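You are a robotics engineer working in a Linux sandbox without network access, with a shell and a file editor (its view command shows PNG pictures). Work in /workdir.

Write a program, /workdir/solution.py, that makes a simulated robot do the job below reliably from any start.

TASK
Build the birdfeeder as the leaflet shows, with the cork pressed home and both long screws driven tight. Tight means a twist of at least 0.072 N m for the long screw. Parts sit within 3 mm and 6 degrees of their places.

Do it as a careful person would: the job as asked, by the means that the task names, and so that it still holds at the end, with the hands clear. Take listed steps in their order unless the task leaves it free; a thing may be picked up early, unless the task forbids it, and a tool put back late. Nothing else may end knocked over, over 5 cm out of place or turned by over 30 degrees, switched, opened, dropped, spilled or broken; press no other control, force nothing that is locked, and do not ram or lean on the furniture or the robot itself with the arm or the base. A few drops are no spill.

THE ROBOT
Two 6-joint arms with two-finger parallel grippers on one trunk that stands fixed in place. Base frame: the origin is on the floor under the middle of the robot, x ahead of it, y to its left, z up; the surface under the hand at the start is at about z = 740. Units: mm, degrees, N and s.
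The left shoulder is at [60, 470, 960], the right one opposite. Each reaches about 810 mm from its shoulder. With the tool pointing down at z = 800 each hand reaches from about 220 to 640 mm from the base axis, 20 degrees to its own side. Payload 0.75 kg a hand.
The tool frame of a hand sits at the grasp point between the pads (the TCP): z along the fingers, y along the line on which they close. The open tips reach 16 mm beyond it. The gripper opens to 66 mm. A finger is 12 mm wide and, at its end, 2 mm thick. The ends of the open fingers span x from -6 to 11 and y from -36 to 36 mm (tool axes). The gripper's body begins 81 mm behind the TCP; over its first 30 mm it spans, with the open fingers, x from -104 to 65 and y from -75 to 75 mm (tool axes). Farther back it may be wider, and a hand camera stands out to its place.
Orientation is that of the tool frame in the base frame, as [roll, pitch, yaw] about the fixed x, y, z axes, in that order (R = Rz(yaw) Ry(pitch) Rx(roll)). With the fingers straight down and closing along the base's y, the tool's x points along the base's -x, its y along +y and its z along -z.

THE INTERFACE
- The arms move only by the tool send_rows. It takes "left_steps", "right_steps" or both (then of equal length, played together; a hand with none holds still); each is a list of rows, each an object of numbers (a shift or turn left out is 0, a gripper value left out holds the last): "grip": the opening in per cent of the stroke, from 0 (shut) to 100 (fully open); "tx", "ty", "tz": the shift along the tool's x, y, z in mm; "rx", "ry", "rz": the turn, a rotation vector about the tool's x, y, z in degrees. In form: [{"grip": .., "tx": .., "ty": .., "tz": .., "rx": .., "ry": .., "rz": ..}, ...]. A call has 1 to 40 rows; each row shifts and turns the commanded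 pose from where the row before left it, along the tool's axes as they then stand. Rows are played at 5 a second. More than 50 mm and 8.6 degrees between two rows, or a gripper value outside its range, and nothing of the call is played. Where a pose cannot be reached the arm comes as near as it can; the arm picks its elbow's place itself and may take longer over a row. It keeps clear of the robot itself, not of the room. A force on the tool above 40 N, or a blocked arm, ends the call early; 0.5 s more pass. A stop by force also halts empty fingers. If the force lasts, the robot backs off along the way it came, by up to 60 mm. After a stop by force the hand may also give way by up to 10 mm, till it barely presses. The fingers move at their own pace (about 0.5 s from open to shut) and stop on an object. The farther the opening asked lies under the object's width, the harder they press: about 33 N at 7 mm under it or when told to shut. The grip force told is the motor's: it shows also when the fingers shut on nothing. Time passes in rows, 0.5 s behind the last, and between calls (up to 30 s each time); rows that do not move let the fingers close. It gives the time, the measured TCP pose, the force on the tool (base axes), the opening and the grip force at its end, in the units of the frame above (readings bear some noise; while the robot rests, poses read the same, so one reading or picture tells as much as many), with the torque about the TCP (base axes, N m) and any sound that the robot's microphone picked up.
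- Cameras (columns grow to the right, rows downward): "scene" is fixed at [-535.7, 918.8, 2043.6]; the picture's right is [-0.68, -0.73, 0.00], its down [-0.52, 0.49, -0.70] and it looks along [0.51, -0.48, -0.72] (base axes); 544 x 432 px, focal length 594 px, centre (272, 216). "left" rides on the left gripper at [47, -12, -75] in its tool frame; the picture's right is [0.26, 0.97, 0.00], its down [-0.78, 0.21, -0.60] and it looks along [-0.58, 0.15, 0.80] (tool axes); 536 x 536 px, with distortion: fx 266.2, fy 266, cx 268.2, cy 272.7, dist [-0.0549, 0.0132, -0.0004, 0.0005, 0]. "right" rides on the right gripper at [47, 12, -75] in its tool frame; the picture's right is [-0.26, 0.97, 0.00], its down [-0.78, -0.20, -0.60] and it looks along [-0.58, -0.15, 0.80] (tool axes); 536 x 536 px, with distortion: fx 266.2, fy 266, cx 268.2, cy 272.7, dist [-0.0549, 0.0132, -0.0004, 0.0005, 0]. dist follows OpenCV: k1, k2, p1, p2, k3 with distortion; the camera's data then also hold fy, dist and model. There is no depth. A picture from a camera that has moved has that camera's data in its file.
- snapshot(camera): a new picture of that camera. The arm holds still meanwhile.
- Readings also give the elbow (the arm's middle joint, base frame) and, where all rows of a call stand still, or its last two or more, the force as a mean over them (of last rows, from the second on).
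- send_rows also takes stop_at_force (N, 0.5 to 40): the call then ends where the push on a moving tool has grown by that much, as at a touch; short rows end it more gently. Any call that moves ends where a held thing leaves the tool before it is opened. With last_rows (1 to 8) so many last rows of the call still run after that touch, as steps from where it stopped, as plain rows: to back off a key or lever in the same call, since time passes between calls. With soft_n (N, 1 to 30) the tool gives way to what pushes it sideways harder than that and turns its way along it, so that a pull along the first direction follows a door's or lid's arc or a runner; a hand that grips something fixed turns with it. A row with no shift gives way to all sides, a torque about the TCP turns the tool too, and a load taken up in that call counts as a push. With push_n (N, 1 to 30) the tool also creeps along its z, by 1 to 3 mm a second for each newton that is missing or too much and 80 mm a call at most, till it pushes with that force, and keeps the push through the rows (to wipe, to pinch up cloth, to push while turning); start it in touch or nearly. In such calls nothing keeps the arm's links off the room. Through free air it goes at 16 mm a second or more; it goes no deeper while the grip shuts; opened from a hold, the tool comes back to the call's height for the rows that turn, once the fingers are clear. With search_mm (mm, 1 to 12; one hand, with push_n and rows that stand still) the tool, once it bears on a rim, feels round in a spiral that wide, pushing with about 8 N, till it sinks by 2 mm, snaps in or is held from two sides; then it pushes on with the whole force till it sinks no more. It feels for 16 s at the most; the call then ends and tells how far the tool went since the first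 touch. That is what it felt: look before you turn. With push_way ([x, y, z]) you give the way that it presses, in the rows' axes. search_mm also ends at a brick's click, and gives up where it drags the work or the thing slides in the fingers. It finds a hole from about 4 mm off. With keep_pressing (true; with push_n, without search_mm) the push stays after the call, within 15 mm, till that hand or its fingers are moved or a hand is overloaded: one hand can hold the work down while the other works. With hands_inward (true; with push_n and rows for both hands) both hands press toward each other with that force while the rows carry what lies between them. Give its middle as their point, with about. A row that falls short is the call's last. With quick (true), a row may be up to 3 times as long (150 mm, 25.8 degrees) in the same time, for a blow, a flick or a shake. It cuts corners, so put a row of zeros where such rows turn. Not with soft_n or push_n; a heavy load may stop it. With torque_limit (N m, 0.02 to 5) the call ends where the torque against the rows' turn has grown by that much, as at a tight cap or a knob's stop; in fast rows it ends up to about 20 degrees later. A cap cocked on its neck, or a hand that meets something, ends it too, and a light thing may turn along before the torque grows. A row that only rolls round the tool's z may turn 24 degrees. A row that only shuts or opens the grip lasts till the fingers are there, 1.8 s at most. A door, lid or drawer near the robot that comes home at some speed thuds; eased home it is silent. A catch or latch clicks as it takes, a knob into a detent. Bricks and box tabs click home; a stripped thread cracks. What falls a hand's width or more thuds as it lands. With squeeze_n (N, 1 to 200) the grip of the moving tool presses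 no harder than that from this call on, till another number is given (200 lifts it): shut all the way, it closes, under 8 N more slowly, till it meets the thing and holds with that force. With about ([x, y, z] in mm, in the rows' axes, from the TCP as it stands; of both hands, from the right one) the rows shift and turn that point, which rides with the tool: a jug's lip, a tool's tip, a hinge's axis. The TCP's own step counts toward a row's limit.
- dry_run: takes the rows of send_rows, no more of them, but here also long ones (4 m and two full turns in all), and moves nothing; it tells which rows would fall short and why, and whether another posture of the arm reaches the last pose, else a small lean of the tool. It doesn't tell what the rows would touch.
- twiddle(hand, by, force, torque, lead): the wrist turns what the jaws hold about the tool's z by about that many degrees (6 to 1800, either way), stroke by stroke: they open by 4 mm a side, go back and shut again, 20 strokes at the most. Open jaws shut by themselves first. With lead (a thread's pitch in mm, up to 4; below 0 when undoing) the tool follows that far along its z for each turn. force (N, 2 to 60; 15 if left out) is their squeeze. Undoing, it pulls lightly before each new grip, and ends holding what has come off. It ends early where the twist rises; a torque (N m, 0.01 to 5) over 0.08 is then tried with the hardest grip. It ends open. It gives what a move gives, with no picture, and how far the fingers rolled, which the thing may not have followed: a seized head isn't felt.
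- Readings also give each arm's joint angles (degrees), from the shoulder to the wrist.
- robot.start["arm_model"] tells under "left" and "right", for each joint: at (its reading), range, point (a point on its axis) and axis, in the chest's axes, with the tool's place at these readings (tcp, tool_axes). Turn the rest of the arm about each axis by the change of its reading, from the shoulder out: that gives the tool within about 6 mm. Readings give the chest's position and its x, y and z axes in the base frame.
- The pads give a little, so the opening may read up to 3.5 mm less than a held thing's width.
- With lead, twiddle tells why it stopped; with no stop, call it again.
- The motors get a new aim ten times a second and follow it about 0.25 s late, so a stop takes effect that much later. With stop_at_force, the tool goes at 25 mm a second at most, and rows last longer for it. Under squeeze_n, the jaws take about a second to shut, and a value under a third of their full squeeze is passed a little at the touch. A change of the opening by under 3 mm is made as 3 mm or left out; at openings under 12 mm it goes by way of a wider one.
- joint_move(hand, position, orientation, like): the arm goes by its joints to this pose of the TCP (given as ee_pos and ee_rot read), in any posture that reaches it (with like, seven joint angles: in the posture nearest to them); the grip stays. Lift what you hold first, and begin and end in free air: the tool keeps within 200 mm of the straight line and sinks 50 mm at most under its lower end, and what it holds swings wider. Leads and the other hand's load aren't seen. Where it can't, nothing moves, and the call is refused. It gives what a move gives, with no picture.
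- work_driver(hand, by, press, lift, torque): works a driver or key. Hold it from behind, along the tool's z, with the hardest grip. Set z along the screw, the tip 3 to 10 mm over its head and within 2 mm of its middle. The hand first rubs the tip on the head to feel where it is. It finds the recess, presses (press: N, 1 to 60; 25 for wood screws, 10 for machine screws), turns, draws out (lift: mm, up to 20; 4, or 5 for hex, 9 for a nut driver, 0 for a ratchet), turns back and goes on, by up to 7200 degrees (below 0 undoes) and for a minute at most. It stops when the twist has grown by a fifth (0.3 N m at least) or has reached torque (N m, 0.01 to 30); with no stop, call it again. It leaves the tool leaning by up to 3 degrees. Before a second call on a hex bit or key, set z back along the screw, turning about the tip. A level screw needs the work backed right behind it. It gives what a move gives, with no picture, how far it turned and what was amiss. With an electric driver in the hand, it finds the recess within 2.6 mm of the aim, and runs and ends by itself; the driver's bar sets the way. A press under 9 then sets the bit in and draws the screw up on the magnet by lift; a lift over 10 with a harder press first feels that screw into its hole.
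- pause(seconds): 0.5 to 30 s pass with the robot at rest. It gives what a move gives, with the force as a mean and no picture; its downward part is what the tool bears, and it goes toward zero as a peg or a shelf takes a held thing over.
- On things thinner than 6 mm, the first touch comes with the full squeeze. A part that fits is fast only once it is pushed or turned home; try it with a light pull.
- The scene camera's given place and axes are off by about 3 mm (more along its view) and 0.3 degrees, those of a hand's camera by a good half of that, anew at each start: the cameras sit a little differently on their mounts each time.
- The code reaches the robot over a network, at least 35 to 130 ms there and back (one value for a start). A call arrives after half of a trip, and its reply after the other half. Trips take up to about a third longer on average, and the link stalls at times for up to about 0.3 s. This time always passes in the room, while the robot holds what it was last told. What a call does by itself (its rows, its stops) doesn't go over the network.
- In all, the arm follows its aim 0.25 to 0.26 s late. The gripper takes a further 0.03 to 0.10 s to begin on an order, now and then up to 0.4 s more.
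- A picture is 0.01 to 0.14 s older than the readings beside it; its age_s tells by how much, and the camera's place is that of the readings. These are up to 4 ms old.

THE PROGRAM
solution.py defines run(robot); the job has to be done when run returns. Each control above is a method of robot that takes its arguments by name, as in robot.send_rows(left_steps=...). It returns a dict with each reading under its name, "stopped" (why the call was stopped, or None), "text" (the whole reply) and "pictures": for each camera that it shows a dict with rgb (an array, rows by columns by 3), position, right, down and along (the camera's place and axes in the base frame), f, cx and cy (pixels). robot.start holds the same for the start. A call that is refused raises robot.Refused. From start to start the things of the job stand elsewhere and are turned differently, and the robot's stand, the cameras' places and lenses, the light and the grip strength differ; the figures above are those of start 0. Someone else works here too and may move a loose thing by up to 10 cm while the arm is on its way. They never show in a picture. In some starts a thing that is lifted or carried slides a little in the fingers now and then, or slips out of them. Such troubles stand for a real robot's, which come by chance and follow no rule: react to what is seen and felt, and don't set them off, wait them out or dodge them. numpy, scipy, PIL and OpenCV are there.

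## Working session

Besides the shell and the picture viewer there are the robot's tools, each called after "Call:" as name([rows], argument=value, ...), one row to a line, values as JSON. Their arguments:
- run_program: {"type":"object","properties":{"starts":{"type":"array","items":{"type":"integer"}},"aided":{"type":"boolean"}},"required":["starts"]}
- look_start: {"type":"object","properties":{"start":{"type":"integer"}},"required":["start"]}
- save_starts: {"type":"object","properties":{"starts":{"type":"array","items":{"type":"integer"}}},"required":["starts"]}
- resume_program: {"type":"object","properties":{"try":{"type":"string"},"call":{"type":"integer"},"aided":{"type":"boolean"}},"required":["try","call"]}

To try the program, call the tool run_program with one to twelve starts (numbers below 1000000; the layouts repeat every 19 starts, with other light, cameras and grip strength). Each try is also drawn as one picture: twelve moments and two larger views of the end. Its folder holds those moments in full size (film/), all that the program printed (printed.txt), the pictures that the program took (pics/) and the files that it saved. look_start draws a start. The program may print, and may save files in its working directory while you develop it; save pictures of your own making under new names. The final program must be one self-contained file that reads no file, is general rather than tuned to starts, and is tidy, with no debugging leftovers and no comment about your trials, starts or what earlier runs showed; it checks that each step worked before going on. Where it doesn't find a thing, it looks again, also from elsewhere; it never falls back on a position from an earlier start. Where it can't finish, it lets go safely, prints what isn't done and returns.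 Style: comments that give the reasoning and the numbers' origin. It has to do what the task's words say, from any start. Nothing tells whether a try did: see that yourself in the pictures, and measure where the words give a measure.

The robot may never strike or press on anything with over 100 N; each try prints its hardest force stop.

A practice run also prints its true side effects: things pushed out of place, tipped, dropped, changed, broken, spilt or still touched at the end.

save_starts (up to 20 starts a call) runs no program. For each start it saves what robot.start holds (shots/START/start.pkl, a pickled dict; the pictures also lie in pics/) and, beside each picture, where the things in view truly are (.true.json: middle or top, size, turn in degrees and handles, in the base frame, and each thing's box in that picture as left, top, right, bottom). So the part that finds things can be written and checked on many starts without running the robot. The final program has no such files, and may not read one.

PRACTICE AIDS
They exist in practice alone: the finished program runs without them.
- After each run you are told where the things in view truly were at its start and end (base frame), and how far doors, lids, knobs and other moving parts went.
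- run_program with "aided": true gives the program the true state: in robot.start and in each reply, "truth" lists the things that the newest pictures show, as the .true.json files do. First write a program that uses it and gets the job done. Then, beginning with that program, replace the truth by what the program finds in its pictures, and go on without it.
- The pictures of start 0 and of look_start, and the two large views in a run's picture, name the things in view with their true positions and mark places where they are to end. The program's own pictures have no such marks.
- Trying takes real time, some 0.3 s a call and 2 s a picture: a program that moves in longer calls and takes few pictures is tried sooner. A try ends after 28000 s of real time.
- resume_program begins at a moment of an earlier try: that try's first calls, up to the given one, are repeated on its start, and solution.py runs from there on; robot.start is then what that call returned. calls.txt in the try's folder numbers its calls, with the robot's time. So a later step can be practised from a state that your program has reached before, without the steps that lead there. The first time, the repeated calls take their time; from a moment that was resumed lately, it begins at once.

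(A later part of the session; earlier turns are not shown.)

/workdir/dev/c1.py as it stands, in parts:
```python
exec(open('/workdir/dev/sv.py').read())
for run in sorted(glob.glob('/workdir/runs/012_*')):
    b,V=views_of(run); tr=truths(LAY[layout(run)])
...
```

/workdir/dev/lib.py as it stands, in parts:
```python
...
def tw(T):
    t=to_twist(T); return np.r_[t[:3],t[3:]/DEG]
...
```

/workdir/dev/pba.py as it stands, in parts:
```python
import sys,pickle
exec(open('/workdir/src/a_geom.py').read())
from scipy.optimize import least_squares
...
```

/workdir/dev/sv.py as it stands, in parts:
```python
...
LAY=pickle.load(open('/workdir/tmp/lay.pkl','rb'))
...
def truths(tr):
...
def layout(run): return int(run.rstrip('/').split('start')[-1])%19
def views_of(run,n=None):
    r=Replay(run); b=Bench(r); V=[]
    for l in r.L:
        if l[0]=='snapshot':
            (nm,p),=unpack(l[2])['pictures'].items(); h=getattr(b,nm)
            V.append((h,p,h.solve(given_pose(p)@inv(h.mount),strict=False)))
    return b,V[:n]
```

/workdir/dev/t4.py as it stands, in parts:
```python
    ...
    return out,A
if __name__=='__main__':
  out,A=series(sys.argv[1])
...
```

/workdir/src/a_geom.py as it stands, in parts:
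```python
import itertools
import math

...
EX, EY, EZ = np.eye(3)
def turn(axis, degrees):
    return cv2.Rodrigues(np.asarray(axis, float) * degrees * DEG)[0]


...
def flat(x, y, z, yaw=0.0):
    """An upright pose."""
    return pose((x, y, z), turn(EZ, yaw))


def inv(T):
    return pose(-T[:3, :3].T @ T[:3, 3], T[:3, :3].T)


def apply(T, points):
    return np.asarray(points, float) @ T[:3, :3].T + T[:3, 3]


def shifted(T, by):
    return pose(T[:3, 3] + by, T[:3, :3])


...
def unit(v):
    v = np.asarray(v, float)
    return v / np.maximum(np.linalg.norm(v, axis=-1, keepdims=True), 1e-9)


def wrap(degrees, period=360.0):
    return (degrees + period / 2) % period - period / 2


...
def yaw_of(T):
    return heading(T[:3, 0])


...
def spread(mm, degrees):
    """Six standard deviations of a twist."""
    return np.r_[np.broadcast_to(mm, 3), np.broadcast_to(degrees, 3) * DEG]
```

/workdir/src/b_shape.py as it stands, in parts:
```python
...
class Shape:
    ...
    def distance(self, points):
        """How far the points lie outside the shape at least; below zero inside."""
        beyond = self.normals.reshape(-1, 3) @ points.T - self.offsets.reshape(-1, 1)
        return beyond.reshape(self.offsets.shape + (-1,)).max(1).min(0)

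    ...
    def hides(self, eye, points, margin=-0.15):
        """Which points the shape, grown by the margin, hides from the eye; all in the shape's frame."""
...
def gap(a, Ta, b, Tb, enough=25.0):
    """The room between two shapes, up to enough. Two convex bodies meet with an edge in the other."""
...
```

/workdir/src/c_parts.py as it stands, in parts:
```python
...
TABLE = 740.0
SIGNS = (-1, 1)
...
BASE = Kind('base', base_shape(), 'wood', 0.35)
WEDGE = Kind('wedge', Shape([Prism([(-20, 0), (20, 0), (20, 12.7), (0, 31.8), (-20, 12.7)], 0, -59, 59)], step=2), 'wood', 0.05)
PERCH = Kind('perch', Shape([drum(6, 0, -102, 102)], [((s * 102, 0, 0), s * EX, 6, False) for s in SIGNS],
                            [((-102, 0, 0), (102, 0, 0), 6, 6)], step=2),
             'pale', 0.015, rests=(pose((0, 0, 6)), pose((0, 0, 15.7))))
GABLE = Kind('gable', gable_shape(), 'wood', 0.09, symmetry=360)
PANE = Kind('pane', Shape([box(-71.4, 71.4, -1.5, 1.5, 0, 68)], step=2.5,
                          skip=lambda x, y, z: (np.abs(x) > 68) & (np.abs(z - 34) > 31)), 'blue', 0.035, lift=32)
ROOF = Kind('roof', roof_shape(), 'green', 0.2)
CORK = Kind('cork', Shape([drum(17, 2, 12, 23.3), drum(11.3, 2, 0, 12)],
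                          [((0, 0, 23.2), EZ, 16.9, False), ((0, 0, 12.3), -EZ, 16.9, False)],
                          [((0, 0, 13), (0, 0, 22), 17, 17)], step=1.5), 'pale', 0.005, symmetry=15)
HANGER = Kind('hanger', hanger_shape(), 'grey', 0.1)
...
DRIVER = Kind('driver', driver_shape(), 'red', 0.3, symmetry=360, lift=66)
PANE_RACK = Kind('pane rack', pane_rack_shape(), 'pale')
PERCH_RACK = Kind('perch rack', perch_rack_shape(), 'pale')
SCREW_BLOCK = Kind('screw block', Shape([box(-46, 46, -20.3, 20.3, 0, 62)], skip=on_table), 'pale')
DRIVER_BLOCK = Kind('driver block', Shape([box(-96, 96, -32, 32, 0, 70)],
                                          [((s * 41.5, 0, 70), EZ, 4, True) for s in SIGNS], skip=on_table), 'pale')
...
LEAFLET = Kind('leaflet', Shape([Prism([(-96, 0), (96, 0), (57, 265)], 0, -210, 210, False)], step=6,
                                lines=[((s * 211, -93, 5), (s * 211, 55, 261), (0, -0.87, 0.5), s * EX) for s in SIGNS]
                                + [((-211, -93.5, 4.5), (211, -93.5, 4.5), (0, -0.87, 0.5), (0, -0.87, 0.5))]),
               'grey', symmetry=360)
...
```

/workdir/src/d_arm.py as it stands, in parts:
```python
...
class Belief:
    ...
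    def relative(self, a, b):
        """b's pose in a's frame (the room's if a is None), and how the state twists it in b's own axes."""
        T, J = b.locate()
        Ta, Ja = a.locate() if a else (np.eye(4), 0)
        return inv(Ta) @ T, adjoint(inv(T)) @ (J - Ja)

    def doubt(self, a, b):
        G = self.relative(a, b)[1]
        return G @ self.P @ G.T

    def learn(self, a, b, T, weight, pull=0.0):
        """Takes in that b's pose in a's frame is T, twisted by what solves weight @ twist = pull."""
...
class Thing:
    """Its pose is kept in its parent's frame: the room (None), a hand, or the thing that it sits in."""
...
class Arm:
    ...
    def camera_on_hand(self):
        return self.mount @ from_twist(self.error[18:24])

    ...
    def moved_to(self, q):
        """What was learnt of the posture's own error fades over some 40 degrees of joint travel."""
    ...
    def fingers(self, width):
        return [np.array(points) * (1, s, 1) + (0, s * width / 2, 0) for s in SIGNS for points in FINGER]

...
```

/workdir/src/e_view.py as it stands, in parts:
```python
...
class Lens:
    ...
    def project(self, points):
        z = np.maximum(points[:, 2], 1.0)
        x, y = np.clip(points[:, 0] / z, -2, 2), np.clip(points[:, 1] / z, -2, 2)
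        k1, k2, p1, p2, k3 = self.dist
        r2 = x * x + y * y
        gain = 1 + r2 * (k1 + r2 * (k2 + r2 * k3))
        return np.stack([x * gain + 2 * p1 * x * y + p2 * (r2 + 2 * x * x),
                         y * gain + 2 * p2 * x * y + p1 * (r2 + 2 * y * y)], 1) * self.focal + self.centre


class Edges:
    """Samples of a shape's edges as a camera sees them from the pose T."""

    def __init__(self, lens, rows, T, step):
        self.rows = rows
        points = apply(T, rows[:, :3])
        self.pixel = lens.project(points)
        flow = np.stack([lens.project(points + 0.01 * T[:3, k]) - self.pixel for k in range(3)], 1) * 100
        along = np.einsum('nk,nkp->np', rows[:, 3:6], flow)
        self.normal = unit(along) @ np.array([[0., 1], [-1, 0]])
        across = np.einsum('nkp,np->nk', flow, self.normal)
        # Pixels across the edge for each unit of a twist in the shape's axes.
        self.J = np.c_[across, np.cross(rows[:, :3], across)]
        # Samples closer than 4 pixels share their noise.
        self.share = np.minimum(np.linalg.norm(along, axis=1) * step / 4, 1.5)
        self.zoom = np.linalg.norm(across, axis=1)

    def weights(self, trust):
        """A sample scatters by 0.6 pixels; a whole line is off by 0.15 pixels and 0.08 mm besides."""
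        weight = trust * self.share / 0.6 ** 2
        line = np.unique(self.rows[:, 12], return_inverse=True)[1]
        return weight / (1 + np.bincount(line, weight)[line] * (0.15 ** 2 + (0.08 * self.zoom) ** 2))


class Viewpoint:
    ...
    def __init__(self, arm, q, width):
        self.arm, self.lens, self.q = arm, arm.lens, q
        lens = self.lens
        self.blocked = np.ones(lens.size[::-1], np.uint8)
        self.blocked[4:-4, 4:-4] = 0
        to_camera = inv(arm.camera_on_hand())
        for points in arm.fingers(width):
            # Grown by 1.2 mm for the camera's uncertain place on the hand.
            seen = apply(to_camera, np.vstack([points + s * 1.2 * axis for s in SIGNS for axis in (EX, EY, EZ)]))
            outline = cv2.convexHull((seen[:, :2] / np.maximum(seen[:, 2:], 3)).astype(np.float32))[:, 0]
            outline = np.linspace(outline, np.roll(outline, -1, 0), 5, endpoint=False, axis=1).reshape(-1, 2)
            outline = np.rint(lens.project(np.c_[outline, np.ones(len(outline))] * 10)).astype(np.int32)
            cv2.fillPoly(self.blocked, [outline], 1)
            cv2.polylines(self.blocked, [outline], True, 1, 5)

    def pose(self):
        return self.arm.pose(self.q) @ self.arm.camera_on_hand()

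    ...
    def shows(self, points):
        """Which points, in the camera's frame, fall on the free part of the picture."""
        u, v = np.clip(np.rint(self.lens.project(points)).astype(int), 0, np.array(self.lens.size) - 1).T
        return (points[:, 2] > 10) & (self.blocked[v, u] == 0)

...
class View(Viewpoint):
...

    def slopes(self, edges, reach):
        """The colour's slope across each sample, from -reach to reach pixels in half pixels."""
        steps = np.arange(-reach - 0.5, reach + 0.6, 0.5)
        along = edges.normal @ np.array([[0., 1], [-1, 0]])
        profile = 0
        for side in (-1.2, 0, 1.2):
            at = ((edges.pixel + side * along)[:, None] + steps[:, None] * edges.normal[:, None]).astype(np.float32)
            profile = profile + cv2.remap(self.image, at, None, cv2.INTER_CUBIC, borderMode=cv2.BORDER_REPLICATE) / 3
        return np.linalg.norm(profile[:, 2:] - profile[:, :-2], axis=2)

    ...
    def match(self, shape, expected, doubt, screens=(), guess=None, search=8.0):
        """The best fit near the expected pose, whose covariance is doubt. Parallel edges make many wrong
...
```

View /workdir/tmp/a.png

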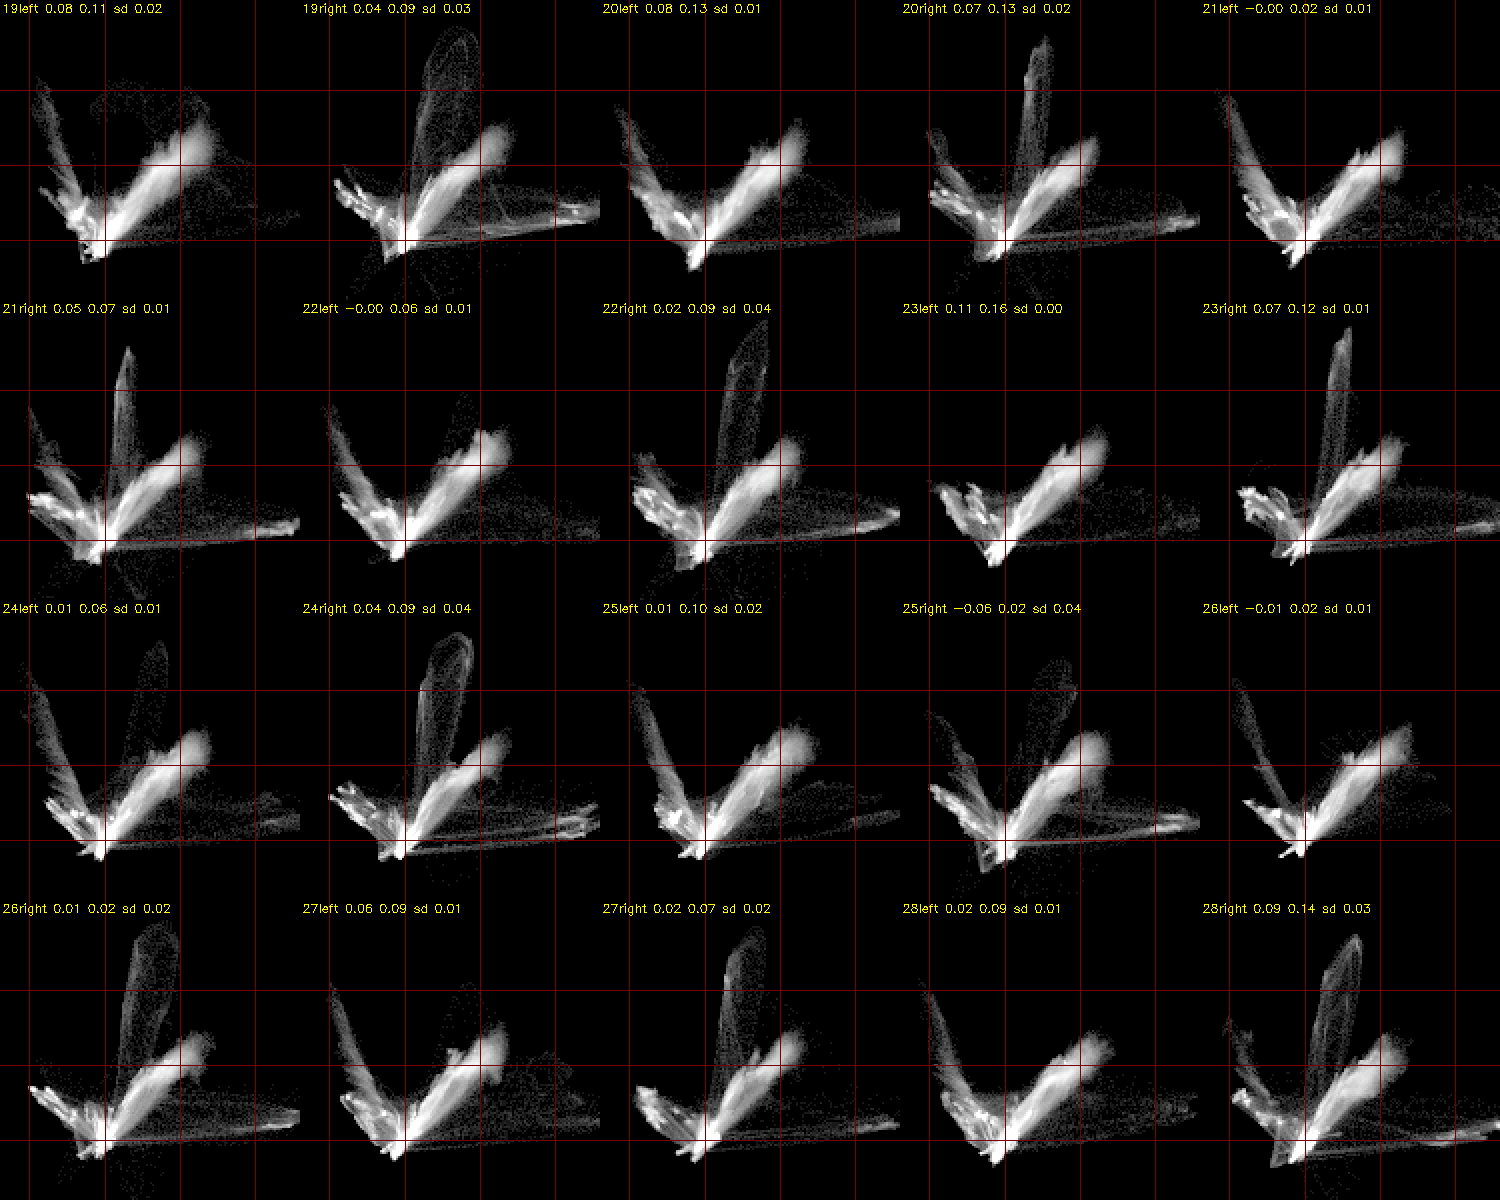

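```bash
cd /workdir && python - <<'E'
p='/workdir/src/e_view.py'; s=open(p).read()
s=s.replace('''class Edges:
''','''class Edges:
''').replace('''                         y * gain + 2 * p2 * x * y + p1 * (r2 + 2 * y * y)], 1) * self.focal + self.centre
''','''                         y * gain + 2 * p2 * x * y + p1 * (r2 + 2 * y * y)], 1) * self.focal + self.centre

    def rays(self, pixels):
        matrix = np.array([[self.focal[0], 0, self.centre[0]], [0, self.focal[1], self.centre[1]], [0, 0, 1]])
        return np.c_[cv2.undistortPoints(np.asarray(pixels, float)[:, None], matrix, self.dist)[:, 0], np.ones(len(pixels))]
''')
s=s.replace('''    def slopes(self, edges, reach):''','''    @functools.cached_property
    def colours(self):
        """How well each pixel fits each colour class, from 0 to 1. The log ratios of red to green and of
        green to blue do not depend on the light; the grey of table and wall gives the camera's cast."""
        log = np.log(self.image + 6)
        u, v = log[..., 0] - log[..., 1], log[..., 1] - log[..., 2]
        grey = (np.abs(u - 0.04) < 0.15) & (np.abs(v - 0.09) < 0.15) & (self.image[..., 1] > 50) & (self.blocked == 0)
        u, v = (u - np.median(u[grey]), v - np.median(v[grey])) if grey.sum() > 2000 else (u - 0.04, v - 0.09)

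        def ramp(value, none, full):
            return np.clip((value - none) / (full - none), 0, 1)

        return {'wood': ramp(u, 0.27, 0.42) * ramp(v - u, -0.45, -0.25) * ramp(v - u, 0.2, 0.1),
                'pale': ramp(v, 0.1, 0.22) * ramp(u, 0.04, 0.12) * ramp(v - u, -0.02, 0.06) * ramp(u, 0.55, 0.42),
                'green': ramp(u, -0.08, -0.2) * ramp(v, 0, 0.1), 'red': ramp(u - v, 0.35, 0.7),
                'blue': ramp(u, 0.08, -0.04) * ramp(v, 0.16, 0.06), 'grey': ramp(np.hypot(u, v), 0.3, 0.14)}

    @functools.cached_property
    def edgels(self):
        """The picture's edge pixels: the ray through each, that through the next along its edge, and its clearness."""
        gx, gy = (cv2.Sobel(self.image, cv2.CV_32F, dx, 1 - dx, scale=1 / 8) for dx in (1, 0))
        xx, xy, yy = (gx * gx).sum(2), (gx * gy).sum(2), (gy * gy).sum(2)
        slope, across = np.sqrt(xx + yy), np.arctan2(2 * xy, xx - yy) / 2
        v, u = np.nonzero((slope > 1.5 + 1.5 * self.grain) & (self.blocked == 0))
        cos, sin, here = np.cos(across[v, u]), np.sin(across[v, u]), slope[v, u]
        du, dv = np.rint(cos).astype(int), np.rint(sin).astype(int)
        crest = (here > slope[v - dv, u - du]) & (here >= slope[v + dv, u + du])
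        strength = here[crest] - 1 - 1.2 * self.grain
        return self.lens.rays(np.c_[u, v][crest]), self.lens.rays(np.c_[u - sin, v + cos][crest]), strength / (strength + 6)

    def slopes(self, edges, reach):''')
open(p,'w').write(s)
p='/workdir/src/a_geom.py'; s=open(p).read()
s=s.replace("import itertools\n","import functools\nimport itertools\n")
open(p,'w').write(s)
E
cat > src/i_find.py <<'E'


# ----------------------------------------------------------------------------
# Finding things. Edges and colours of several views are laid on level planes over the table: at a
# thing's own height the views agree. Its pattern is then slid and turned over these planes.
# ----------------------------------------------------------------------------
CELL, STOREY = 3.0, 4.0   # mm between the cells, and between the planes


@functools.lru_cache(None)
def pattern(kind, rest):
    """In a resting pose: points of the level edges seen from above with their tangents, points inside the
    thing, and points around it."""
    shape, T, random = kind.shape, kind.rests[rest], np.random.default_rng(0)
    eye = apply(inv(T), (0, 0, 5000))
    rows = shape.edges(eye)
    rows = rows[~shape.hides(eye, rows[:, :3] + unit(eye) + 0.2 * (rows[:, 6:9] + rows[:, 9:12]))]
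    points, tangents = apply(T, rows[:, :3]), rows[:, 3:6] @ T[:3, :3].T
    level = random.permutation(np.flatnonzero(np.abs(tangents[:, 2]) < 0.5))[:110]
    cloud = shape.middle + (shape.half + 12) * random.uniform(-1, 1, (40000, 3))
    placed = apply(T, cloud)
    placed[:, 2] = np.rint(placed[:, 2] / (2 * STOREY)) * 2 * STOREY
    depth = np.where(placed[:, 2] > 0, shape.distance(apply(inv(T), placed)), np.inf)
    return points[level], tangents[level], placed[depth < -1.2][:30], placed[(depth > 7) & (depth < 12)][:30]


class Chart:
    """The evidence of some views for things whose middle lies between the corners low and high."""
    RIM = 240.0  # the longest thing's half length

    def __init__(self, views, low, high, blur=2.0):
        self.low, self.blur, self.views = np.array(low, float), blur, views
        self.size = ((np.array(high) - self.low) // CELL).astype(int) + 1
        self.rim = int(130 / CELL)
        self.corner, self.extent = self.low - self.rim * CELL, self.size + 2 * self.rim
        self.grid = self.corner + CELL * np.stack(np.indices(self.extent), -1).reshape(-1, 2)
        self.cameras = [view.pose() for view in views]
        self.memory, rows = {}, []
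        for view, T in zip(views, self.cameras):
            ray, onward, clear = view.edgels
            ray, onward = ray @ T[:3, :3].T, onward @ T[:3, :3].T
            down = ray[:, 2] < -0.25
            run, step = ray[down, :2] / -ray[down, 2:], onward[down, :2] / -onward[down, 2:] - ray[down, :2] / -ray[down, 2:]
            rows.append(np.c_[np.tile(T[:3, 3], (len(run), 1)), run, np.linalg.norm(step, axis=1) * clear[down],
                              2 * np.arctan2(step[:, 1], step[:, 0])])
        self.edgels = np.vstack(rows)

    @staticmethod
    def trust(drop, run):
        """The weight of a sight that runs so far sideways for each millimetre that it drops."""
        return np.where(drop > 20, np.minimum(330 / np.maximum(drop, 20), 1.2) ** 2 / (1 + run ** 2) ** 1.5, 0)

    def sights(self, z):
        """For each view the cells of the plane that it shows, their pixels and weights; and the weights' sum."""
        if ('sights', z) not in self.memory:
            found, total = [], np.full(len(self.grid), 0.1)
            for view, T in zip(self.views, self.cameras):
                drop = T[2, 3] - TABLE - z
                points = apply(inv(T), np.c_[self.grid, np.full(len(self.grid), TABLE + z)])
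                cells = np.flatnonzero((np.abs(points[:, :2]) < 1.15 * points[:, 2:]).all(1))
                u, v = np.clip(np.rint(view.lens.project(points[cells])).astype(int), 0, np.array(view.lens.size) - 1).T
                free = view.blocked[v, u] == 0
                cells = cells[free]
                weight = self.trust(drop, np.linalg.norm(self.grid[cells] - T[:2, 3], axis=1) / max(drop, 20))
                total[cells] += weight
                found.append((cells.astype(np.int32), (v[free] * view.lens.size[0] + u[free]).astype(np.int32), weight.astype(np.float32)))
            self.memory['sights', z] = found, total.reshape(self.extent).astype(np.float32)
        return self.memory['sights', z]

    def colour(self, name, z):
        if (name, z) not in self.memory:
            found, total = self.sights(z)
            plane = np.zeros(len(self.grid), np.float32)
            for view, (cells, pixels, weight) in zip(self.views, found):
                plane[cells] += weight * view.colours[name].ravel()[pixels]
            self.memory[name, z] = plane.reshape(self.extent) / total
        return self.memory[name, z]

    def edges(self, z):
        """Two planes, for the cosine and the sine of twice an edge's heading: clutter cancels in them."""
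        if ('edges', z) not in self.memory:
            eye, run, length, angle = self.edgels[:, :3], self.edgels[:, 3:5], self.edgels[:, 5], self.edgels[:, 6]
            drop = eye[:, 2] - TABLE - z
            cell = np.rint((eye[:, :2] + run * drop[:, None] - self.corner) / CELL).astype(int)
            inside = ((cell >= 0) & (cell < self.extent)).all(1)
            weight = (self.trust(drop, np.linalg.norm(run, axis=1)) * length * drop)[inside] * 2.5 * self.blur / CELL ** 2
            planes = [np.bincount(cell[inside] @ (self.extent[1], 1), weight * part(angle[inside]), len(self.grid))
                      for part in (np.cos, np.sin)]
            planes = np.array([cv2.GaussianBlur(plane.reshape(self.extent), (0, 0), self.blur / CELL) for plane in planes])
            planes /= self.sights(2 * STOREY * round(z / (2 * STOREY)))[1]
            self.memory['edges', z] = (planes / np.sqrt(0.3 + (planes ** 2).sum(0))).astype(np.float32)
        return self.memory['edges', z]

    def slid(self, plane, point):
        i, j = np.clip(np.rint(point[:2] / CELL).astype(int), -self.rim, self.rim) + self.rim
        return plane[i:i + self.size[0], j:j + self.size[1]]

    def scores(self, kind, rest, yaw):
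        points, tangents, inside, around = (p @ turn(EZ, yaw).T for p in pattern(kind, rest))
        edge, colour = np.zeros((2,) + tuple(self.size), np.float32)
        for point, tangent in zip(points, tangents):
            angle = 2 * math.atan2(tangent[1], tangent[0])
            for plane, share in zip(self.edges(STOREY * round(point[2] / STOREY)), (math.cos(angle), math.sin(angle))):
                edge += self.slid(plane, point) * (share / len(points))
        for cloud, share in ((inside, 1), (around, -0.5)):
            for point in cloud:
                colour += self.slid(self.colour(kind.colour, point[2]), point) * (share / len(cloud))
        return np.maximum(edge, 0) * np.maximum(colour, 0)

    def places(self, kind, count):
        """The likeliest poses, best first, with their scores."""
        step = min(15, 300 / kind.shape.half[:2].max())
        tries = [(rest, yaw) for rest in range(len(kind.rests)) for yaw in np.arange(0, min(kind.symmetry, 180), step)]
        best, which = np.zeros(self.size, np.float32), np.zeros(self.size, int)
        for k, (rest, yaw) in enumerate(tries):
            score = self.scores(kind, rest, yaw)
            which[score > best] = k
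            best = np.maximum(best, score)
        peaks = np.argwhere((best == cv2.dilate(best, np.ones((9, 9)))) & (best > 0.005))
        peaks = peaks[np.argsort(-best[tuple(peaks.T)])][:count]
        return [(flat(*self.low + CELL * peak, TABLE, tries[which[tuple(peak)]][1]) @ kind.rests[tries[which[tuple(peak)]][0]],
                 best[tuple(peak)]) for peak in peaks]
E
cat > dev/f1.py <<'E'
exec(open('/workdir/dev/sv.py').read())
for run in sorted(glob.glob('/workdir/runs/012_*')):
    b,V=views_of(run); tr=truths(LAY[layout(run)]); Tb=[T for k,T in tr if k is BASE][0]
    base=None; out=[]; views=[]
    for n,(h,p,q) in enumerate(V):
        h.moved_to(q); v=View(h,p,q,66); views.append(v); t0=time.time()
        if n in (0,1,2,3) or (h is b.right and sum(w.arm is h for w in views)<=4):
            c=(460,20) if base is None else base.T[:2,3]; r=160 if base is None else 70
            P=Chart([v],np.subtract(c,r),np.add(c,r),4).places(BASE,2); T,sc=P[0]
            if base is None: base=Thing(b.belief,BASE,T,spread((30,30,.1),(.02,.02,10)))
            if abs(wrap(yaw_of(T)-yaw_of(base.T)))>90: T=T@flat(0,0,0,180)
            exp,D=b.belief.relative(v,base)[0],b.belief.doubt(v,base)
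            m=v.match(BASE.shape,exp,D,guess=inv(v.pose())@T,search=12)
            out.append('%.2f/%.2f d%d sup %.2f'%(sc,P[1][1] if len(P)>1 else 0,np.linalg.norm(T[:2,3]-Tb[:2,3]),m.support))
            if m.support>.5: b.belief.learn(v,base,m.T,m.weight,m.pull)
    print(run[-2:],' | '.join(out),'err',tw(inv(Tb)@base.T)[[0,1,5]],'t %.1f'%(time.time()-t0))
E
time python dev/f1.py
```

```text
19 0.36/0.13 d11 sup 0.74 | 0.29/0.14 d8 sup 0.70 | 0.29/0.12 d8 sup 0.76 | 0.30/0.12 d11 sup 0.73 | 0.25/0.13 d26 sup 0.71 | 0.26/0.08 d4 sup 0.74 | 0.20/0.08 d3 sup 0.70 | 0.27/0.12 d10 sup 0.72 err [ -1.37  -2.7  179.89] t 0.0
20 0.32/0.13 d13 sup 0.70 | 0.27/0.13 d13 sup 0.67 | 0.34/0.14 d9 sup 0.71 | 0.32/0.13 d10 sup 0.68 | 0.25/0.10 d9 sup 0.68 | 0.28/0.11 d7 sup 0.68 | 0.27/0.13 d5 sup 0.67 | 0.20/0.07 d4 sup 0.57 err [-2.98 -1.17  0.32] t 0.0
21 0.37/0.13 d13 sup 0.74 | 0.34/0.12 d5 sup 0.74 | 0.33/0.11 d4 sup 0.75 | 0.31/0.10 d2 sup 0.69 | 0.34/0.13 d14 sup 0.76 | 0.32/0.12 d7 sup 0.74 | 0.22/0.09 d12 sup 0.68 | 0.26/0.13 d5 sup 0.71 err [  4.16   2.58 179.99] t 0.0
22 0.29/0.14 d9 sup 0.66 | 0.33/0.14 d10 sup 0.61 | 0.34/0.14 d7 sup 0.62 | 0.31/0.12 d7 sup 0.58 | 0.35/0.11 d6 sup 0.69 | 0.25/0.11 d2 sup 0.73 | 0.26/0.11 d4 sup 0.69 | 0.32/0.12 d4 sup 0.67 err [ -0.09   0.21 179.88] t 0.0
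23 0.28/0.12 d15 sup 0.70 | 0.31/0.12 d9 sup 0.66 | 0.35/0.11 d6 sup 0.67 | 0.27/0.12 d9 sup 0.63 | 0.25/0.11 d22 sup 0.68 | 0.25/0.09 d2 sup 0.63 | 0.30/0.10 d3 sup 0.67 | 0.24/0.09 d7 sup 0.65 err [3.26 0.28 0.06] t 0.0
24 0.33/0.14 d11 sup 0.71 | 0.32/0.14 d4 sup 0.76 | 0.38/0.14 d2 sup 0.75 | 0.33/0.11 d5 sup 0.73 | 0.30/0.14 d25 sup 0.72 | 0.30/0.11 d4 sup 0.69 | 0.28/0.11 d3 sup 0.72 | 0.25/0.10 d8 sup 0.68 err [  -4.44    4.88 -179.86] t 0.0
25 0.28/0.14 d15 sup 0.76 | 0.26/0.12 d9 sup 0.78 | 0.32/0.12 d6 sup 0.75 | 0.28/0.11 d7 sup 0.47 | 0.24/0.12 d10 sup 0.76 | 0.38/0.14 d11 sup 0.73 | 0.30/0.11 d3 sup 0.73 | 0.30/0.14 d3 sup 0.74 err [  -2.13   -3.2  -179.54] t 0.0
26 0.29/0.12 d21 sup 0.70 | 0.32/0.14 d11 sup 0.67 | 0.34/0.13 d14 sup 0.67 | 0.26/0.06 d13 sup 0.64 | 0.24/0.10 d14 sup 0.70 | 0.23/0.11 d5 sup 0.70 | 0.26/0.11 d8 sup 0.73 | 0.32/0.11 d3 sup 0.69 err [  3.85  -0.32 179.2 ] t 0.0
27 0.29/0.11 d18 sup 0.64 | 0.36/0.14 d12 sup 0.65 | 0.33/0.14 d8 sup 0.66 | 0.34/0.12 d9 sup 0.64 | 0.28/0.13 d23 sup 0.71 | 0.27/0.10 d10 sup 0.68 | 0.34/0.13 d6 sup 0.70 | 0.19/0.07 d8 sup 0.61 err [  7.8   -0.78 179.32] t 0.0
28 0.20/0.13 d21 sup 0.74 | 0.32/0.12 d26 sup 0.68 | 0.27/0.10 d27 sup 0.73 | 0.30/0.10 d21 sup 0.66 | 0.32/0.14 d2 sup 0.76 | 0.31/0.13 d15 sup 0.76 | 0.26/0.11 d4 sup 0.75 | 0.26/0.11 d4 sup 0.73 err [   0.93   -4.92 -179.62] t 0.0
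real	0m36.899s
user	0m36.174s
sys	0m0.240s
```

```bash
cd /workdir && cat > dev/f2.py <<'E'
exec(open('/workdir/dev/sv.py').read())
def calib(run):
    b,V=views_of(run); base=None; views=[]
    for n,(h,p,q) in enumerate(V):
        h.moved_to(q); v=View(h,p,q,66); views.append(v); guess=None
        if sum(w.arm is h for w in views)<=4:
            c=(460,20) if base is None else base.T[:2,3]; r=160 if base is None else 70
            T,sc=Chart([v],np.subtract(c,r),np.add(c,r),4).places(BASE,1)[0]
            if base is None: base=Thing(b.belief,BASE,T,spread((30,30,.1),(.02,.02,10)))
            if abs(wrap(yaw_of(T)-yaw_of(base.T)))>90: T=T@flat(0,0,0,180)
            guess=inv(v.pose())@T
        m=v.match(BASE.shape,b.belief.relative(v,base)[0],b.belief.doubt(v,base),guess=guess,search=12)
        if m and m.support>.55 and m.length>300: b.belief.learn(v,base,m.T,m.weight,m.pull)
    return b,views,base
if __name__=='__main__' and sys.argv[0].endswith('f2.py'):
  for run in sorted(glob.glob('/workdir/runs/012_*')):
    b,views,base=calib(run); tr=truths(LAY[layout(run)]); t0=time.time()
    ch=Chart(views,(170,-500),(740,590)); out=[]
    for kind in (ROOF,PANE_RACK,PERCH_RACK,SCREW_BLOCK,DRIVER_BLOCK,DRIVER,GABLE,WEDGE,HANGER,PERCH,CORK):
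        Ts=[T for k,T in tr if k is kind]; P=ch.places(kind,len(Ts)+2)
        def ok(T): return min(np.linalg.norm((T-U)[:2,3])+(0 if kind is CORK else abs(wrap(yaw_of(T)-yaw_of(U),180))) for U in Ts)
        out.append(kind.name[:1]+kind.name[-3:]+' '+' '.join(('%d(%d)'%(100*s,ok(T)) if ok(T)<18 else '%dx'%(100*s)) for T,s in P[:len(Ts)+2]))
    print(run[-2:],'%.1fs'%(time.time()-t0),' | '.join(out))
E
time python dev/f2.py
```

```text
19 24.1s roof 27(1) 14x 9x | pack 19x 17x 15x | pack 34(3) 8x 8x | sock 28(2) 19x 19x | dock 18(5) 14x 12x | dver 30(11) 7x 6x | gble 18(5) 11x 11(5) 11(17) | wdge 34x 33x 30x | hger 31x 27x 25(1) | prch 49(3) 49(3) 35x 34x | cork 60(1) 20x 20x
20 23.8s roof 33(3) 11x 8x | pack 25(10) 16x 14x | pack 37(2) 10x 9x | sock 24(8) 18x 18x | dock 28(4) 19x 16x | dver 16(6) 13x 5x | gble 23(4) 21(3) 9x 7x | wdge 32x 32(3) 29x | hger 26x 25x 24x | prch 48(4) 38(4) 35x 26x | cork 54(2) 23x 17x
21 27.6s roof 30(6) 18x 9x | pack 34(7) 16x 16x | pack 32(7) 11x 7x | sock 27(9) 19x 17x | dock 28(6) 14x 14x | dver 19(16) 10x 9x | gble 23(10) 17(4) 8x 8x | wdge 43(4) 30x 27x | hger 27(6) 26x 22x | prch 54(6) 41(7) 34x 32x | cork 49(5) 18x 16x
22 22.7s roof 32(2) 7x 6x | pack 18x 15(14) 14x | pack 25(2) 7x 7x | sock 43(2) 18x 17x | dock 17(3) 13x 12x | dver 50(7) 6x 5x | gble 19(2) 13x 12(3) 10x | wdge 36x 33(3) 33x | hger 24x 24x 21x | prch 48(1) 34x 34(8) 22x | cork 59(1) 19x 17x
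23 22.0s roof 36(4) 11x 9x | pack 35(14) 16x 12x | pack 30(4) 10x 9x | sock 28(8) 19x 18x | dock 24(1) 14x 12x | dver 20x 20x 20x | gble 22(1) 21(5) 16x 9x | wdge 37x 35(2) 31x | hger 26x 26(5) 22x | prch 49(2) 45(4) 36x 31x | cork 63(4) 20x 18x
24 22.1s roof 33(8) 13x 12x | pack 30(10) 18x 15x | pack 35(6) 13x 9x | sock 30(14) 21x 19x | dock 21(8) 17(16) 14x | dver 33x 6x 5x | gble 17(5) 11(7) 11(15) 11x | wdge 32x 31(8) 28x | hger 30x 26(8) 25x | prch 60(5) 45(7) 30x 28x | cork 59(7) 23x 17x
25 20.6s roof 32(3) 7x 7x | pack 26x 23x 21x | pack 33(9) 11x 11x | sock 37(7) 22x 18x | dock 16(8) 12x 12x | dver 55(8) 9x 5x | gble 17(6) 13(15) 12x 12(8) | wdge 35x 32x 29x | hger 28x 27x 23x | prch 65(5) 45(6) 35x 33x | cork 62(5) 22x 21x
26 21.7s roof 33(6) 10x 6x | pack 32(15) 14x 12x | pack 32(2) 9x 8x | sock 39(5) 21x 19x | dock 22(7) 12x 12x | dver 51x 6x 6x | gble 20(3) 20(2) 13x 10x | wdge 44(6) 37x 33x | hger 29x 24(6) 24x | prch 53(2) 52(4) 31x 30x | cork 47(5) 19x 17x
27 22.3s roof 34(7) 7x 6x | pack 33(12) 21x 14x | pack 39(8) 10x 8x | sock 25(9) 20x 18x | dock 24(12) 15x 10x | dver 18x 7x 6x | gble 24(10) 22(9) 12x 9x | wdge 31x 31x 30(7) | hger 30x 24x 23x | prch 56(7) 54(6) 30x 29x | cork 63(6) 16x 16x
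28 21.0s roof 25(7) 11x 8x | pack 25x 18x 18x | pack 39(9) 11x 9x | sock 28(9) 19x 15x | dock 21(5) 14x 11x | dver 32x 19x 6x | gble 17(10) 15(9) 15(13) 12x | wdge 38(9) 32x 30x | hger 26x 23x 22x | prch 58(6) 41(7) 30x 29x | cork 59(5) 22x 18x/workdir/src/b_shape.py:125: RuntimeWarning: divide by zero encountered in scalar divide
  cos = (ra + (rb - ra) * ((eye - a) @ axis) / np.linalg.norm(b - a)) / np.linalg.norm(toward)

real	4m29.615s
user	4m23.712s
sys	0m1.595s
```

```bash
cd /workdir && cat > dev/c2.py <<'E'
exec(open('/workdir/dev/f2.py').read())
S={}
for run in sorted(glob.glob('/workdir/runs/012_*'))[::2]:
    b,views,base=calib(run); tr=truths(LAY[layout(run)]); Tb=[T for k,T in tr if k is BASE][0]; off=base.T[:3,3]-Tb[:3,3]
    tr=[(k,shifted(T,off)) for k,T in tr]
    for v in views:
        log=np.log(v.image+6); u,w=log[...,0]-log[...,1],log[...,1]-log[...,2]
        grey=(np.abs(u-.04)<.15)&(np.abs(w-.09)<.15)&(v.image[...,1]>50)&(v.blocked==0); u=u-np.median(u[grey]); w=w-np.median(w[grey])
        C=v.pose()
        for k,T in tr:
            if k is SCREW or np.linalg.norm(T[:3,3]-C[:3,3])>550: continue
            sh=k.shape; cl=sh.middle+sh.half*np.random.uniform(-.8,.8,(400,3)); cl=cl[sh.distance(cl)<-(1 if k in(PANE,HANGER) else 3.5)]
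            if k is PANE: cl=cl[cl[:,2]>30]
            P=apply(T,cl); ok=v.shows(apply(inv(C),P))
            for k2,T2 in tr:
                if T2 is not T and len(P): ok&=~k2.shape.hides(apply(inv(T2),C[:3,3]),apply(inv(T2),P),3)
            if ok.any():
                px=np.rint(v.lens.project(apply(inv(C),P[ok]))).astype(int); S.setdefault(k.name,[]).append(np.c_[u[px[:,1],px[:,0]],w[px[:,1],px[:,0]],v.image[px[:,1],px[:,0],1]])
for k,X in S.items():
    X=np.vstack(X); pc=lambda a:np.percentile(a,[10,30,50,70,90])
    print('%-13s'%k,len(X),'u',pc(X[:,0]),'v',pc(X[:,1]),'v-u',pc(X[:,1]-X[:,0]),'G',pc(X[:,2])[::2].round())
E
time python dev/c2.py
```

```text
base          5222 u [0.34 0.4  0.44 0.5  0.58] v [0.41 0.46 0.49 0.53 0.63] v-u [-0.03  0.03  0.06  0.09  0.13] G [ 38.  76. 114.]
gable         4937 u [0.32 0.39 0.44 0.48 0.53] v [0.4  0.46 0.5  0.56 0.64] v-u [-0.01  0.05  0.08  0.12  0.16] G [ 35.  66. 114.]
pane          4770 u [-0.12 -0.08 -0.02  0.02  0.08] v [-0.07 -0.04 -0.    0.05  0.11] v-u [0.   0.02 0.04 0.05 0.07] G [ 96. 122. 145.]
perch         4288 u [0.09 0.11 0.14 0.17 0.2 ] v [0.19 0.22 0.24 0.28 0.32] v-u [0.08 0.1  0.11 0.12 0.13] G [109. 143. 172.]
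pane rack     205 u [0.14 0.19 0.25 0.28 0.32] v [0.13 0.26 0.34 0.4  0.48] v-u [-0.02  0.05  0.09  0.12  0.18] G [ 62.  84. 129.]
screw block   5659 u [0.16 0.19 0.22 0.25 0.29] v [0.27 0.33 0.37 0.41 0.46] v-u [0.1  0.12 0.14 0.16 0.19] G [ 70. 111. 151.]
wedge         5894 u [0.32 0.36 0.39 0.42 0.46] v [0.45 0.48 0.51 0.54 0.58] v-u [0.09 0.11 0.13 0.14 0.16] G [ 71.  92. 128.]
cork          2438 u [0.13 0.14 0.15 0.17 0.19] v [0.24 0.26 0.28 0.29 0.32] v-u [0.1  0.12 0.13 0.14 0.15] G [116. 148. 176.]
roof          473 u [-0.35 -0.3  -0.26 -0.21 -0.16] v [0.12 0.18 0.2  0.22 0.28] v-u [0.33 0.4  0.45 0.52 0.62] G [ 42.  91. 127.]
hanger        51 u [-0.04 -0.02  0.01  0.03  0.07] v [-0.06 -0.03  0.01  0.03  0.09] v-u [-0.04 -0.03 -0.01  0.    0.05] G [ 54. 120. 173.]
driver        1739 u [0.2  1.02 1.09 1.15 1.43] v [0.07 0.1  0.13 0.18 0.22] v-u [-1.22 -1.   -0.94 -0.9  -0.14] G [21. 53. 74.]
hand driver   1803 u [0.11 0.13 0.14 0.17 0.27] v [0.65 0.86 0.99 1.07 1.17] v-u [0.49 0.7  0.82 0.91 0.98] G [111. 180. 199.]
driver block  3261 u [0.13 0.16 0.17 0.2  0.24] v [0.23 0.29 0.32 0.35 0.42] v-u [0.11 0.12 0.14 0.15 0.2 ] G [ 95. 137. 181.]
real	0m21.084s
user	0m20.482s
sys	0m0.286s
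```

```bash
cd /workdir && python - <<'E'
p='/workdir/src/e_view.py'; s=open(p).read()
a=s.index("        return {'wood'"); b=s.index("    @functools.cached_property\n    def edgels")
s=s[:a]+'''        return {'wood': ramp(u, 0.22, 0.34) * ramp(v - u, -0.3, -0.1) * ramp(v - u, 0.35, 0.22),
                'pale': ramp(v, 0.08, 0.2) * ramp(u, 0, 0.08) * ramp(u, 0.4, 0.3) * ramp(v - u, 0.4, 0.25),
                'green': ramp(u, -0.06, -0.16) * ramp(v, 0, 0.1), 'red': ramp(u - v, 0.3, 0.6),
                'grey': ramp(np.hypot(u, v), 0.26, 0.12)}

'''+s[b:]
s=s.replace('''        """The picture's edge pixels: the ray through each, that through the next along its edge, and its clearness."""''','''        """The picture's edge pixels: the row and column of each, its ray, that of the next along its edge, and its clearness."""''')
s=s.replace('''        return self.lens.rays(np.c_[u, v][crest]), self.lens.rays(np.c_[u - sin, v + cos][crest]), strength / (strength + 6)''','''        return ((v[crest], u[crest]), self.lens.rays(np.c_[u, v][crest]), self.lens.rays(np.c_[u - sin, v + cos][crest]),
                strength / (strength + 6))''')
a=s.index("        lens = self.lens\n"); b=s.index("    def pose(self):\n        return self.arm.pose(self.q)")
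s=s[:a]+'''        self.blocked = np.ones(self.lens.size[::-1], np.uint8)
        self.blocked[4:-4, 4:-4] = 0
        for points in arm.fingers(width):
            # Grown by 1.2 mm for the camera's uncertain place on the hand.
            grown = np.vstack([points + s * 1.2 * axis for s in SIGNS for axis in (EX, EY, EZ)])
            self.cover(self.blocked, apply(inv(arm.camera_on_hand()), grown))

    def cover(self, mask, points):
        """Marks the outline of a convex body, given by points in the camera's frame, with a rim of 2 pixels."""
        outline = cv2.convexHull((points[:, :2] / np.maximum(points[:, 2:], 3)).astype(np.float32))[:, 0]
        outline = np.linspace(outline, np.roll(outline, -1, 0), 5, endpoint=False, axis=1).reshape(-1, 2)
        outline = np.rint(self.lens.project(np.c_[outline, np.ones(len(outline))] * 10)).astype(np.int32)
        cv2.fillPoly(mask, [outline], 1)
        cv2.polylines(mask, [outline], True, 1, 5)

'''+s[b:]
open(p,'w').write(s)
p='/workdir/src/c_parts.py'; s=open(p).read()
s=s.replace("'blue', 0.035","'grey', 0.035")
open(p,'w').write(s)
p='/workdir/src/b_shape.py'; s=open(p).read()
s=s.replace("/ np.linalg.norm(b - a)) / np.linalg.norm(toward)","/ np.linalg.norm(b - a)) / (np.linalg.norm(toward) + 1e-6)")
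open(p,'w').write(s)
p='/workdir/src/i_find.py'; s=open(p).read()
a=s.index("class Chart:")
s=s[:a]+'''class Chart:
    """The evidence of some views for things whose middle lies between the corners low and high. What the
    known solids cover counts as unseen, so that nothing is found twice."""

    def __init__(self, views, low, high, known=(), reach=125.0, blur=2.0):
        self.views, self.blur, self.rim = views, blur, int(reach / CELL)
        self.low = np.array(low, float)
        self.size = 4 * ((np.array(high) - self.low) // (4 * CELL)).astype(int) + 4
        self.corner, self.extent = self.low - self.rim * CELL, self.size + 2 * self.rim
        self.cameras, self.free, self.memory, rows = [view.pose() for view in views], [], {}, []
        for view, T in zip(views, self.cameras):
            blocked = view.blocked.copy()
            for shape, at in known:
                for prism in shape.prisms:
                    points = apply(inv(T) @ at, prism.corners)
                    if points[:, 2].max() > 10:
                        view.cover(blocked, points)
            self.free.append(1 - blocked.astype(np.float32))
            pixel, ray, onward, clear = view.edgels
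            ray, onward = ray @ T[:3, :3].T, onward @ T[:3, :3].T
            use = (ray[:, 2] < -0.25) & (blocked[pixel] == 0)
            run = ray[use, :2] / -ray[use, 2:]
            step = onward[use, :2] / -onward[use, 2:] - run
            angle, length = 2 * np.arctan2(step[:, 1], step[:, 0]), np.linalg.norm(step, axis=1) * clear[use]
            rows.append(np.c_[np.tile(T[:3, 3], (len(run), 1)), run, length * np.cos(angle), length * np.sin(angle)])
        self.edgels = np.vstack(rows)

    @staticmethod
    def trust(drop, run):
        """The weight of a sight that runs so far sideways for each millimetre that it drops."""
        return (drop > 20) * np.minimum(330 / np.maximum(drop, 20), 1.2) ** 2 / (1 + (run ** 2).sum(1)) ** 1.5

    def lay_out(self, images, z):
        """The weighted sum of an image for each view over a plane. Every fourth cell is projected."""
        if ('sights', z) not in self.memory:
            coarse = -(-self.extent // 4)
            grid = self.corner + CELL * (4 * np.stack(np.indices(coarse), -1).reshape(-1, 2) + 1.5)
            self.memory['sights', z] = sights = []
            for view, T in zip(self.views, self.cameras):
                drop, points = T[2, 3] - TABLE - z, apply(inv(T), np.c_[grid, np.full(len(grid), TABLE + z)])
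                weight = self.trust(drop, (grid - T[:2, 3]) / max(drop, 20)) * (points[:, 2] > 10)
                sights.append([part.astype(np.float32).reshape(*coarse, -1) for part in (view.lens.project(points), weight)])
        total = 0
        for image, free, sight in zip(images, self.free, self.memory['sights', z]):
            pixels, weight = (cv2.resize(part, None, fx=4, fy=4) for part in sight)
            total = total + weight * cv2.remap(image * free, pixels, None, cv2.INTER_LINEAR)
        return total[:self.extent[0], :self.extent[1]]

    def plane(self, name, z):
        """'seen': the sum of the views' weights. 'edges': two planes, for the cosine and the sine of twice
        an edge's heading, in which clutter cancels. Any other name: the share of that colour."""
        if (name, z) in self.memory:
            return self.memory[name, z]
        if name == 'seen':
            plane = self.lay_out([1] * len(self.views), z) + 0.12
        elif name == 'edges':
            eye, run, drop = self.edgels[:, :2], self.edgels[:, 3:5], self.edgels[:, 2] - TABLE - z
            cell = np.rint((eye + run * drop[:, None] - self.corner) / CELL).astype(int)
            inside = ((cell >= 0) & (cell < self.extent)).all(1)
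            weight = (self.trust(drop, run) * drop)[inside] * 2.5 * self.blur / CELL ** 2
            sums = [np.bincount(cell[inside] @ (self.extent[1], 1), weight * part, self.extent.prod())
                    for part in self.edgels[inside, 5:].T]
            plane = np.array([cv2.GaussianBlur(part.reshape(self.extent), (0, 0), self.blur / CELL) for part in sums])
            plane /= self.plane('seen', 2 * STOREY * round(z / (2 * STOREY)))
            plane = (plane / np.sqrt(0.3 + (plane ** 2).sum(0))).astype(np.float32)
        else:
            plane = self.lay_out([view.colours[name] for view in self.views], z) / self.plane('seen', z)
        self.memory[name, z] = plane
        return plane

    def scores(self, kind, rest, yaw):
        def add(total, plane, point, share):
            i, j = np.clip(np.rint(point[:2] / CELL).astype(int), -self.rim, self.rim) + self.rim
            cv2.scaleAdd(plane[i:i + self.size[0], j:j + self.size[1]], share, total, total)

        points, tangents, inside, around = (p @ turn(EZ, yaw).T for p in pattern(kind, rest))
        edge, colour = np.zeros((2, *self.size), np.float32)
        for point, tangent in zip(points, tangents):
            angle = 2 * math.atan2(tangent[1], tangent[0])
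            for plane, share in zip(self.plane('edges', STOREY * round(point[2] / STOREY)), (math.cos(angle), math.sin(angle))):
                add(edge, plane, point, share / len(points))
        for cloud, share in ((inside, 1), (around, -0.5)):
            for point in cloud:
                add(colour, self.plane(kind.colour, point[2]), point, share / len(cloud))
        return np.maximum(edge, 0) * np.maximum(colour, 0)

    def places(self, kind, count, yaws=(0, 180)):
        """The likeliest poses, best first, with their scores. The yaw goes in steps of 5 mm at the thing's ends."""
        yaws = np.arange(yaws[0], min(yaws[0] + kind.symmetry, yaws[1]), min(15, 300 / kind.shape.half[:2].max()))
        tries = list(itertools.product(range(len(kind.rests)), yaws))
        best, which = np.zeros(self.size, np.float32), np.zeros(self.size, int)
        for k, (rest, yaw) in enumerate(tries):
            score = self.scores(kind, rest, yaw)
            which[score > best] = k
            best = np.maximum(best, score)
        peaks = np.argwhere((best == cv2.dilate(best, np.ones((9, 9)))) & (best > 0.005))
        found = []
        for peak in peaks[np.argsort(-best[tuple(peaks.T)])][:count]:
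            rest, yaw = tries[which[tuple(peak)]]
            found.append((flat(*self.low + CELL * peak, TABLE, yaw) @ kind.rests[rest], best[tuple(peak)]))
        return found
'''
open(p,'w').write(s)
E
cat > dev/f3.py <<'E'
exec(open('/workdir/dev/f2.py').read())
for run in sorted(glob.glob('/workdir/runs/012_*'))[int(sys.argv[1])::int(sys.argv[2])]:
    b,views,base=calib(run); tr=truths(LAY[layout(run)]); t0=time.time(); Tb=[T for k,T in tr if k is BASE][0]; off=base.T[:3,3]-Tb[:3,3]
    known=[(BASE.shape,base.T)]; out=[]
    P=Chart(views,(600,-100),(900,450),known,220).places(LEAFLET,2,(-120,-60)); out.append('leaf '+' '.join('%d,%d,%d:%d'%(*T[:2,3],yaw_of(T),100*s) for T,s in P)); known.append((LEAFLET.shape,P[0][0]))
    for kind in (ROOF,DRIVER_BLOCK,SCREW_BLOCK,PERCH_RACK,PANE_RACK,DRIVER,GABLE,WEDGE,PERCH,CORK,HANGER):
        ch=Chart(views,(170,-500),(740,590),known)
        Ts=[shifted(T,off) for k,T in tr if k is kind]; P=ch.places(kind,10)
        P=[(T,s) for T,s in P if all(gap(kind.shape,T,*o,0)>-4 for o in known)]
        def ok(T): return min(np.linalg.norm((T-U)[:2,3])+(0 if kind in(CORK,DRIVER) else abs(wrap(yaw_of(T)-yaw_of(U),180))) for U in Ts)
        out.append(kind.name[:2]+kind.name[-2:]+' '+' '.join(('%d(%d)'%(100*s,ok(T)) if ok(T)<18 else '%dx'%(100*s)) for T,s in P[:len(Ts)+1]))
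        known+=[(kind.shape,T) for T,s in P[:len(Ts)]]
    print(run[-2:],'%.1fs'%(time.time()-t0),' | '.join(out),flush=True)
E
(python dev/f3.py 0 2 > tmp/o1 &  python dev/f3.py 1 2 > tmp/o2; wait); cat tmp/o1 tmp/o2 | sort
```

```text
Traceback (most recent call last):
  File "/workdir/dev/f3.py", line 3, in <module>
    b,views,base=calib(run); tr=truths(LAY[layout(run)]); t0=time.time(); Tb=[T for k,T in tr if k is BASE][0]; off=base.T[:3,3]-Tb[:3,3]
                 ~~~~~^^^^^
  File "<string>", line 8, in calib
  File "/workdir/src/i_find.py", line 39, in __init__
    for shape, at in known:
                     ^^^^^
TypeError: 'int' object is not iterable
Traceback (most recent call last):
  File "/workdir/dev/f3.py", line 3, in <module>
    b,views,base=calib(run); tr=truths(LAY[layout(run)]); t0=time.time(); Tb=[T for k,T in tr if k is BASE][0]; off=base.T[:3,3]-Tb[:3,3]
                 ~~~~~^^^^^
  File "<string>", line 8, in calib
  File "/workdir/src/i_find.py", line 39, in __init__
    for shape, at in known:
                     ^^^^^
TypeError: 'int' object is not iterable
```

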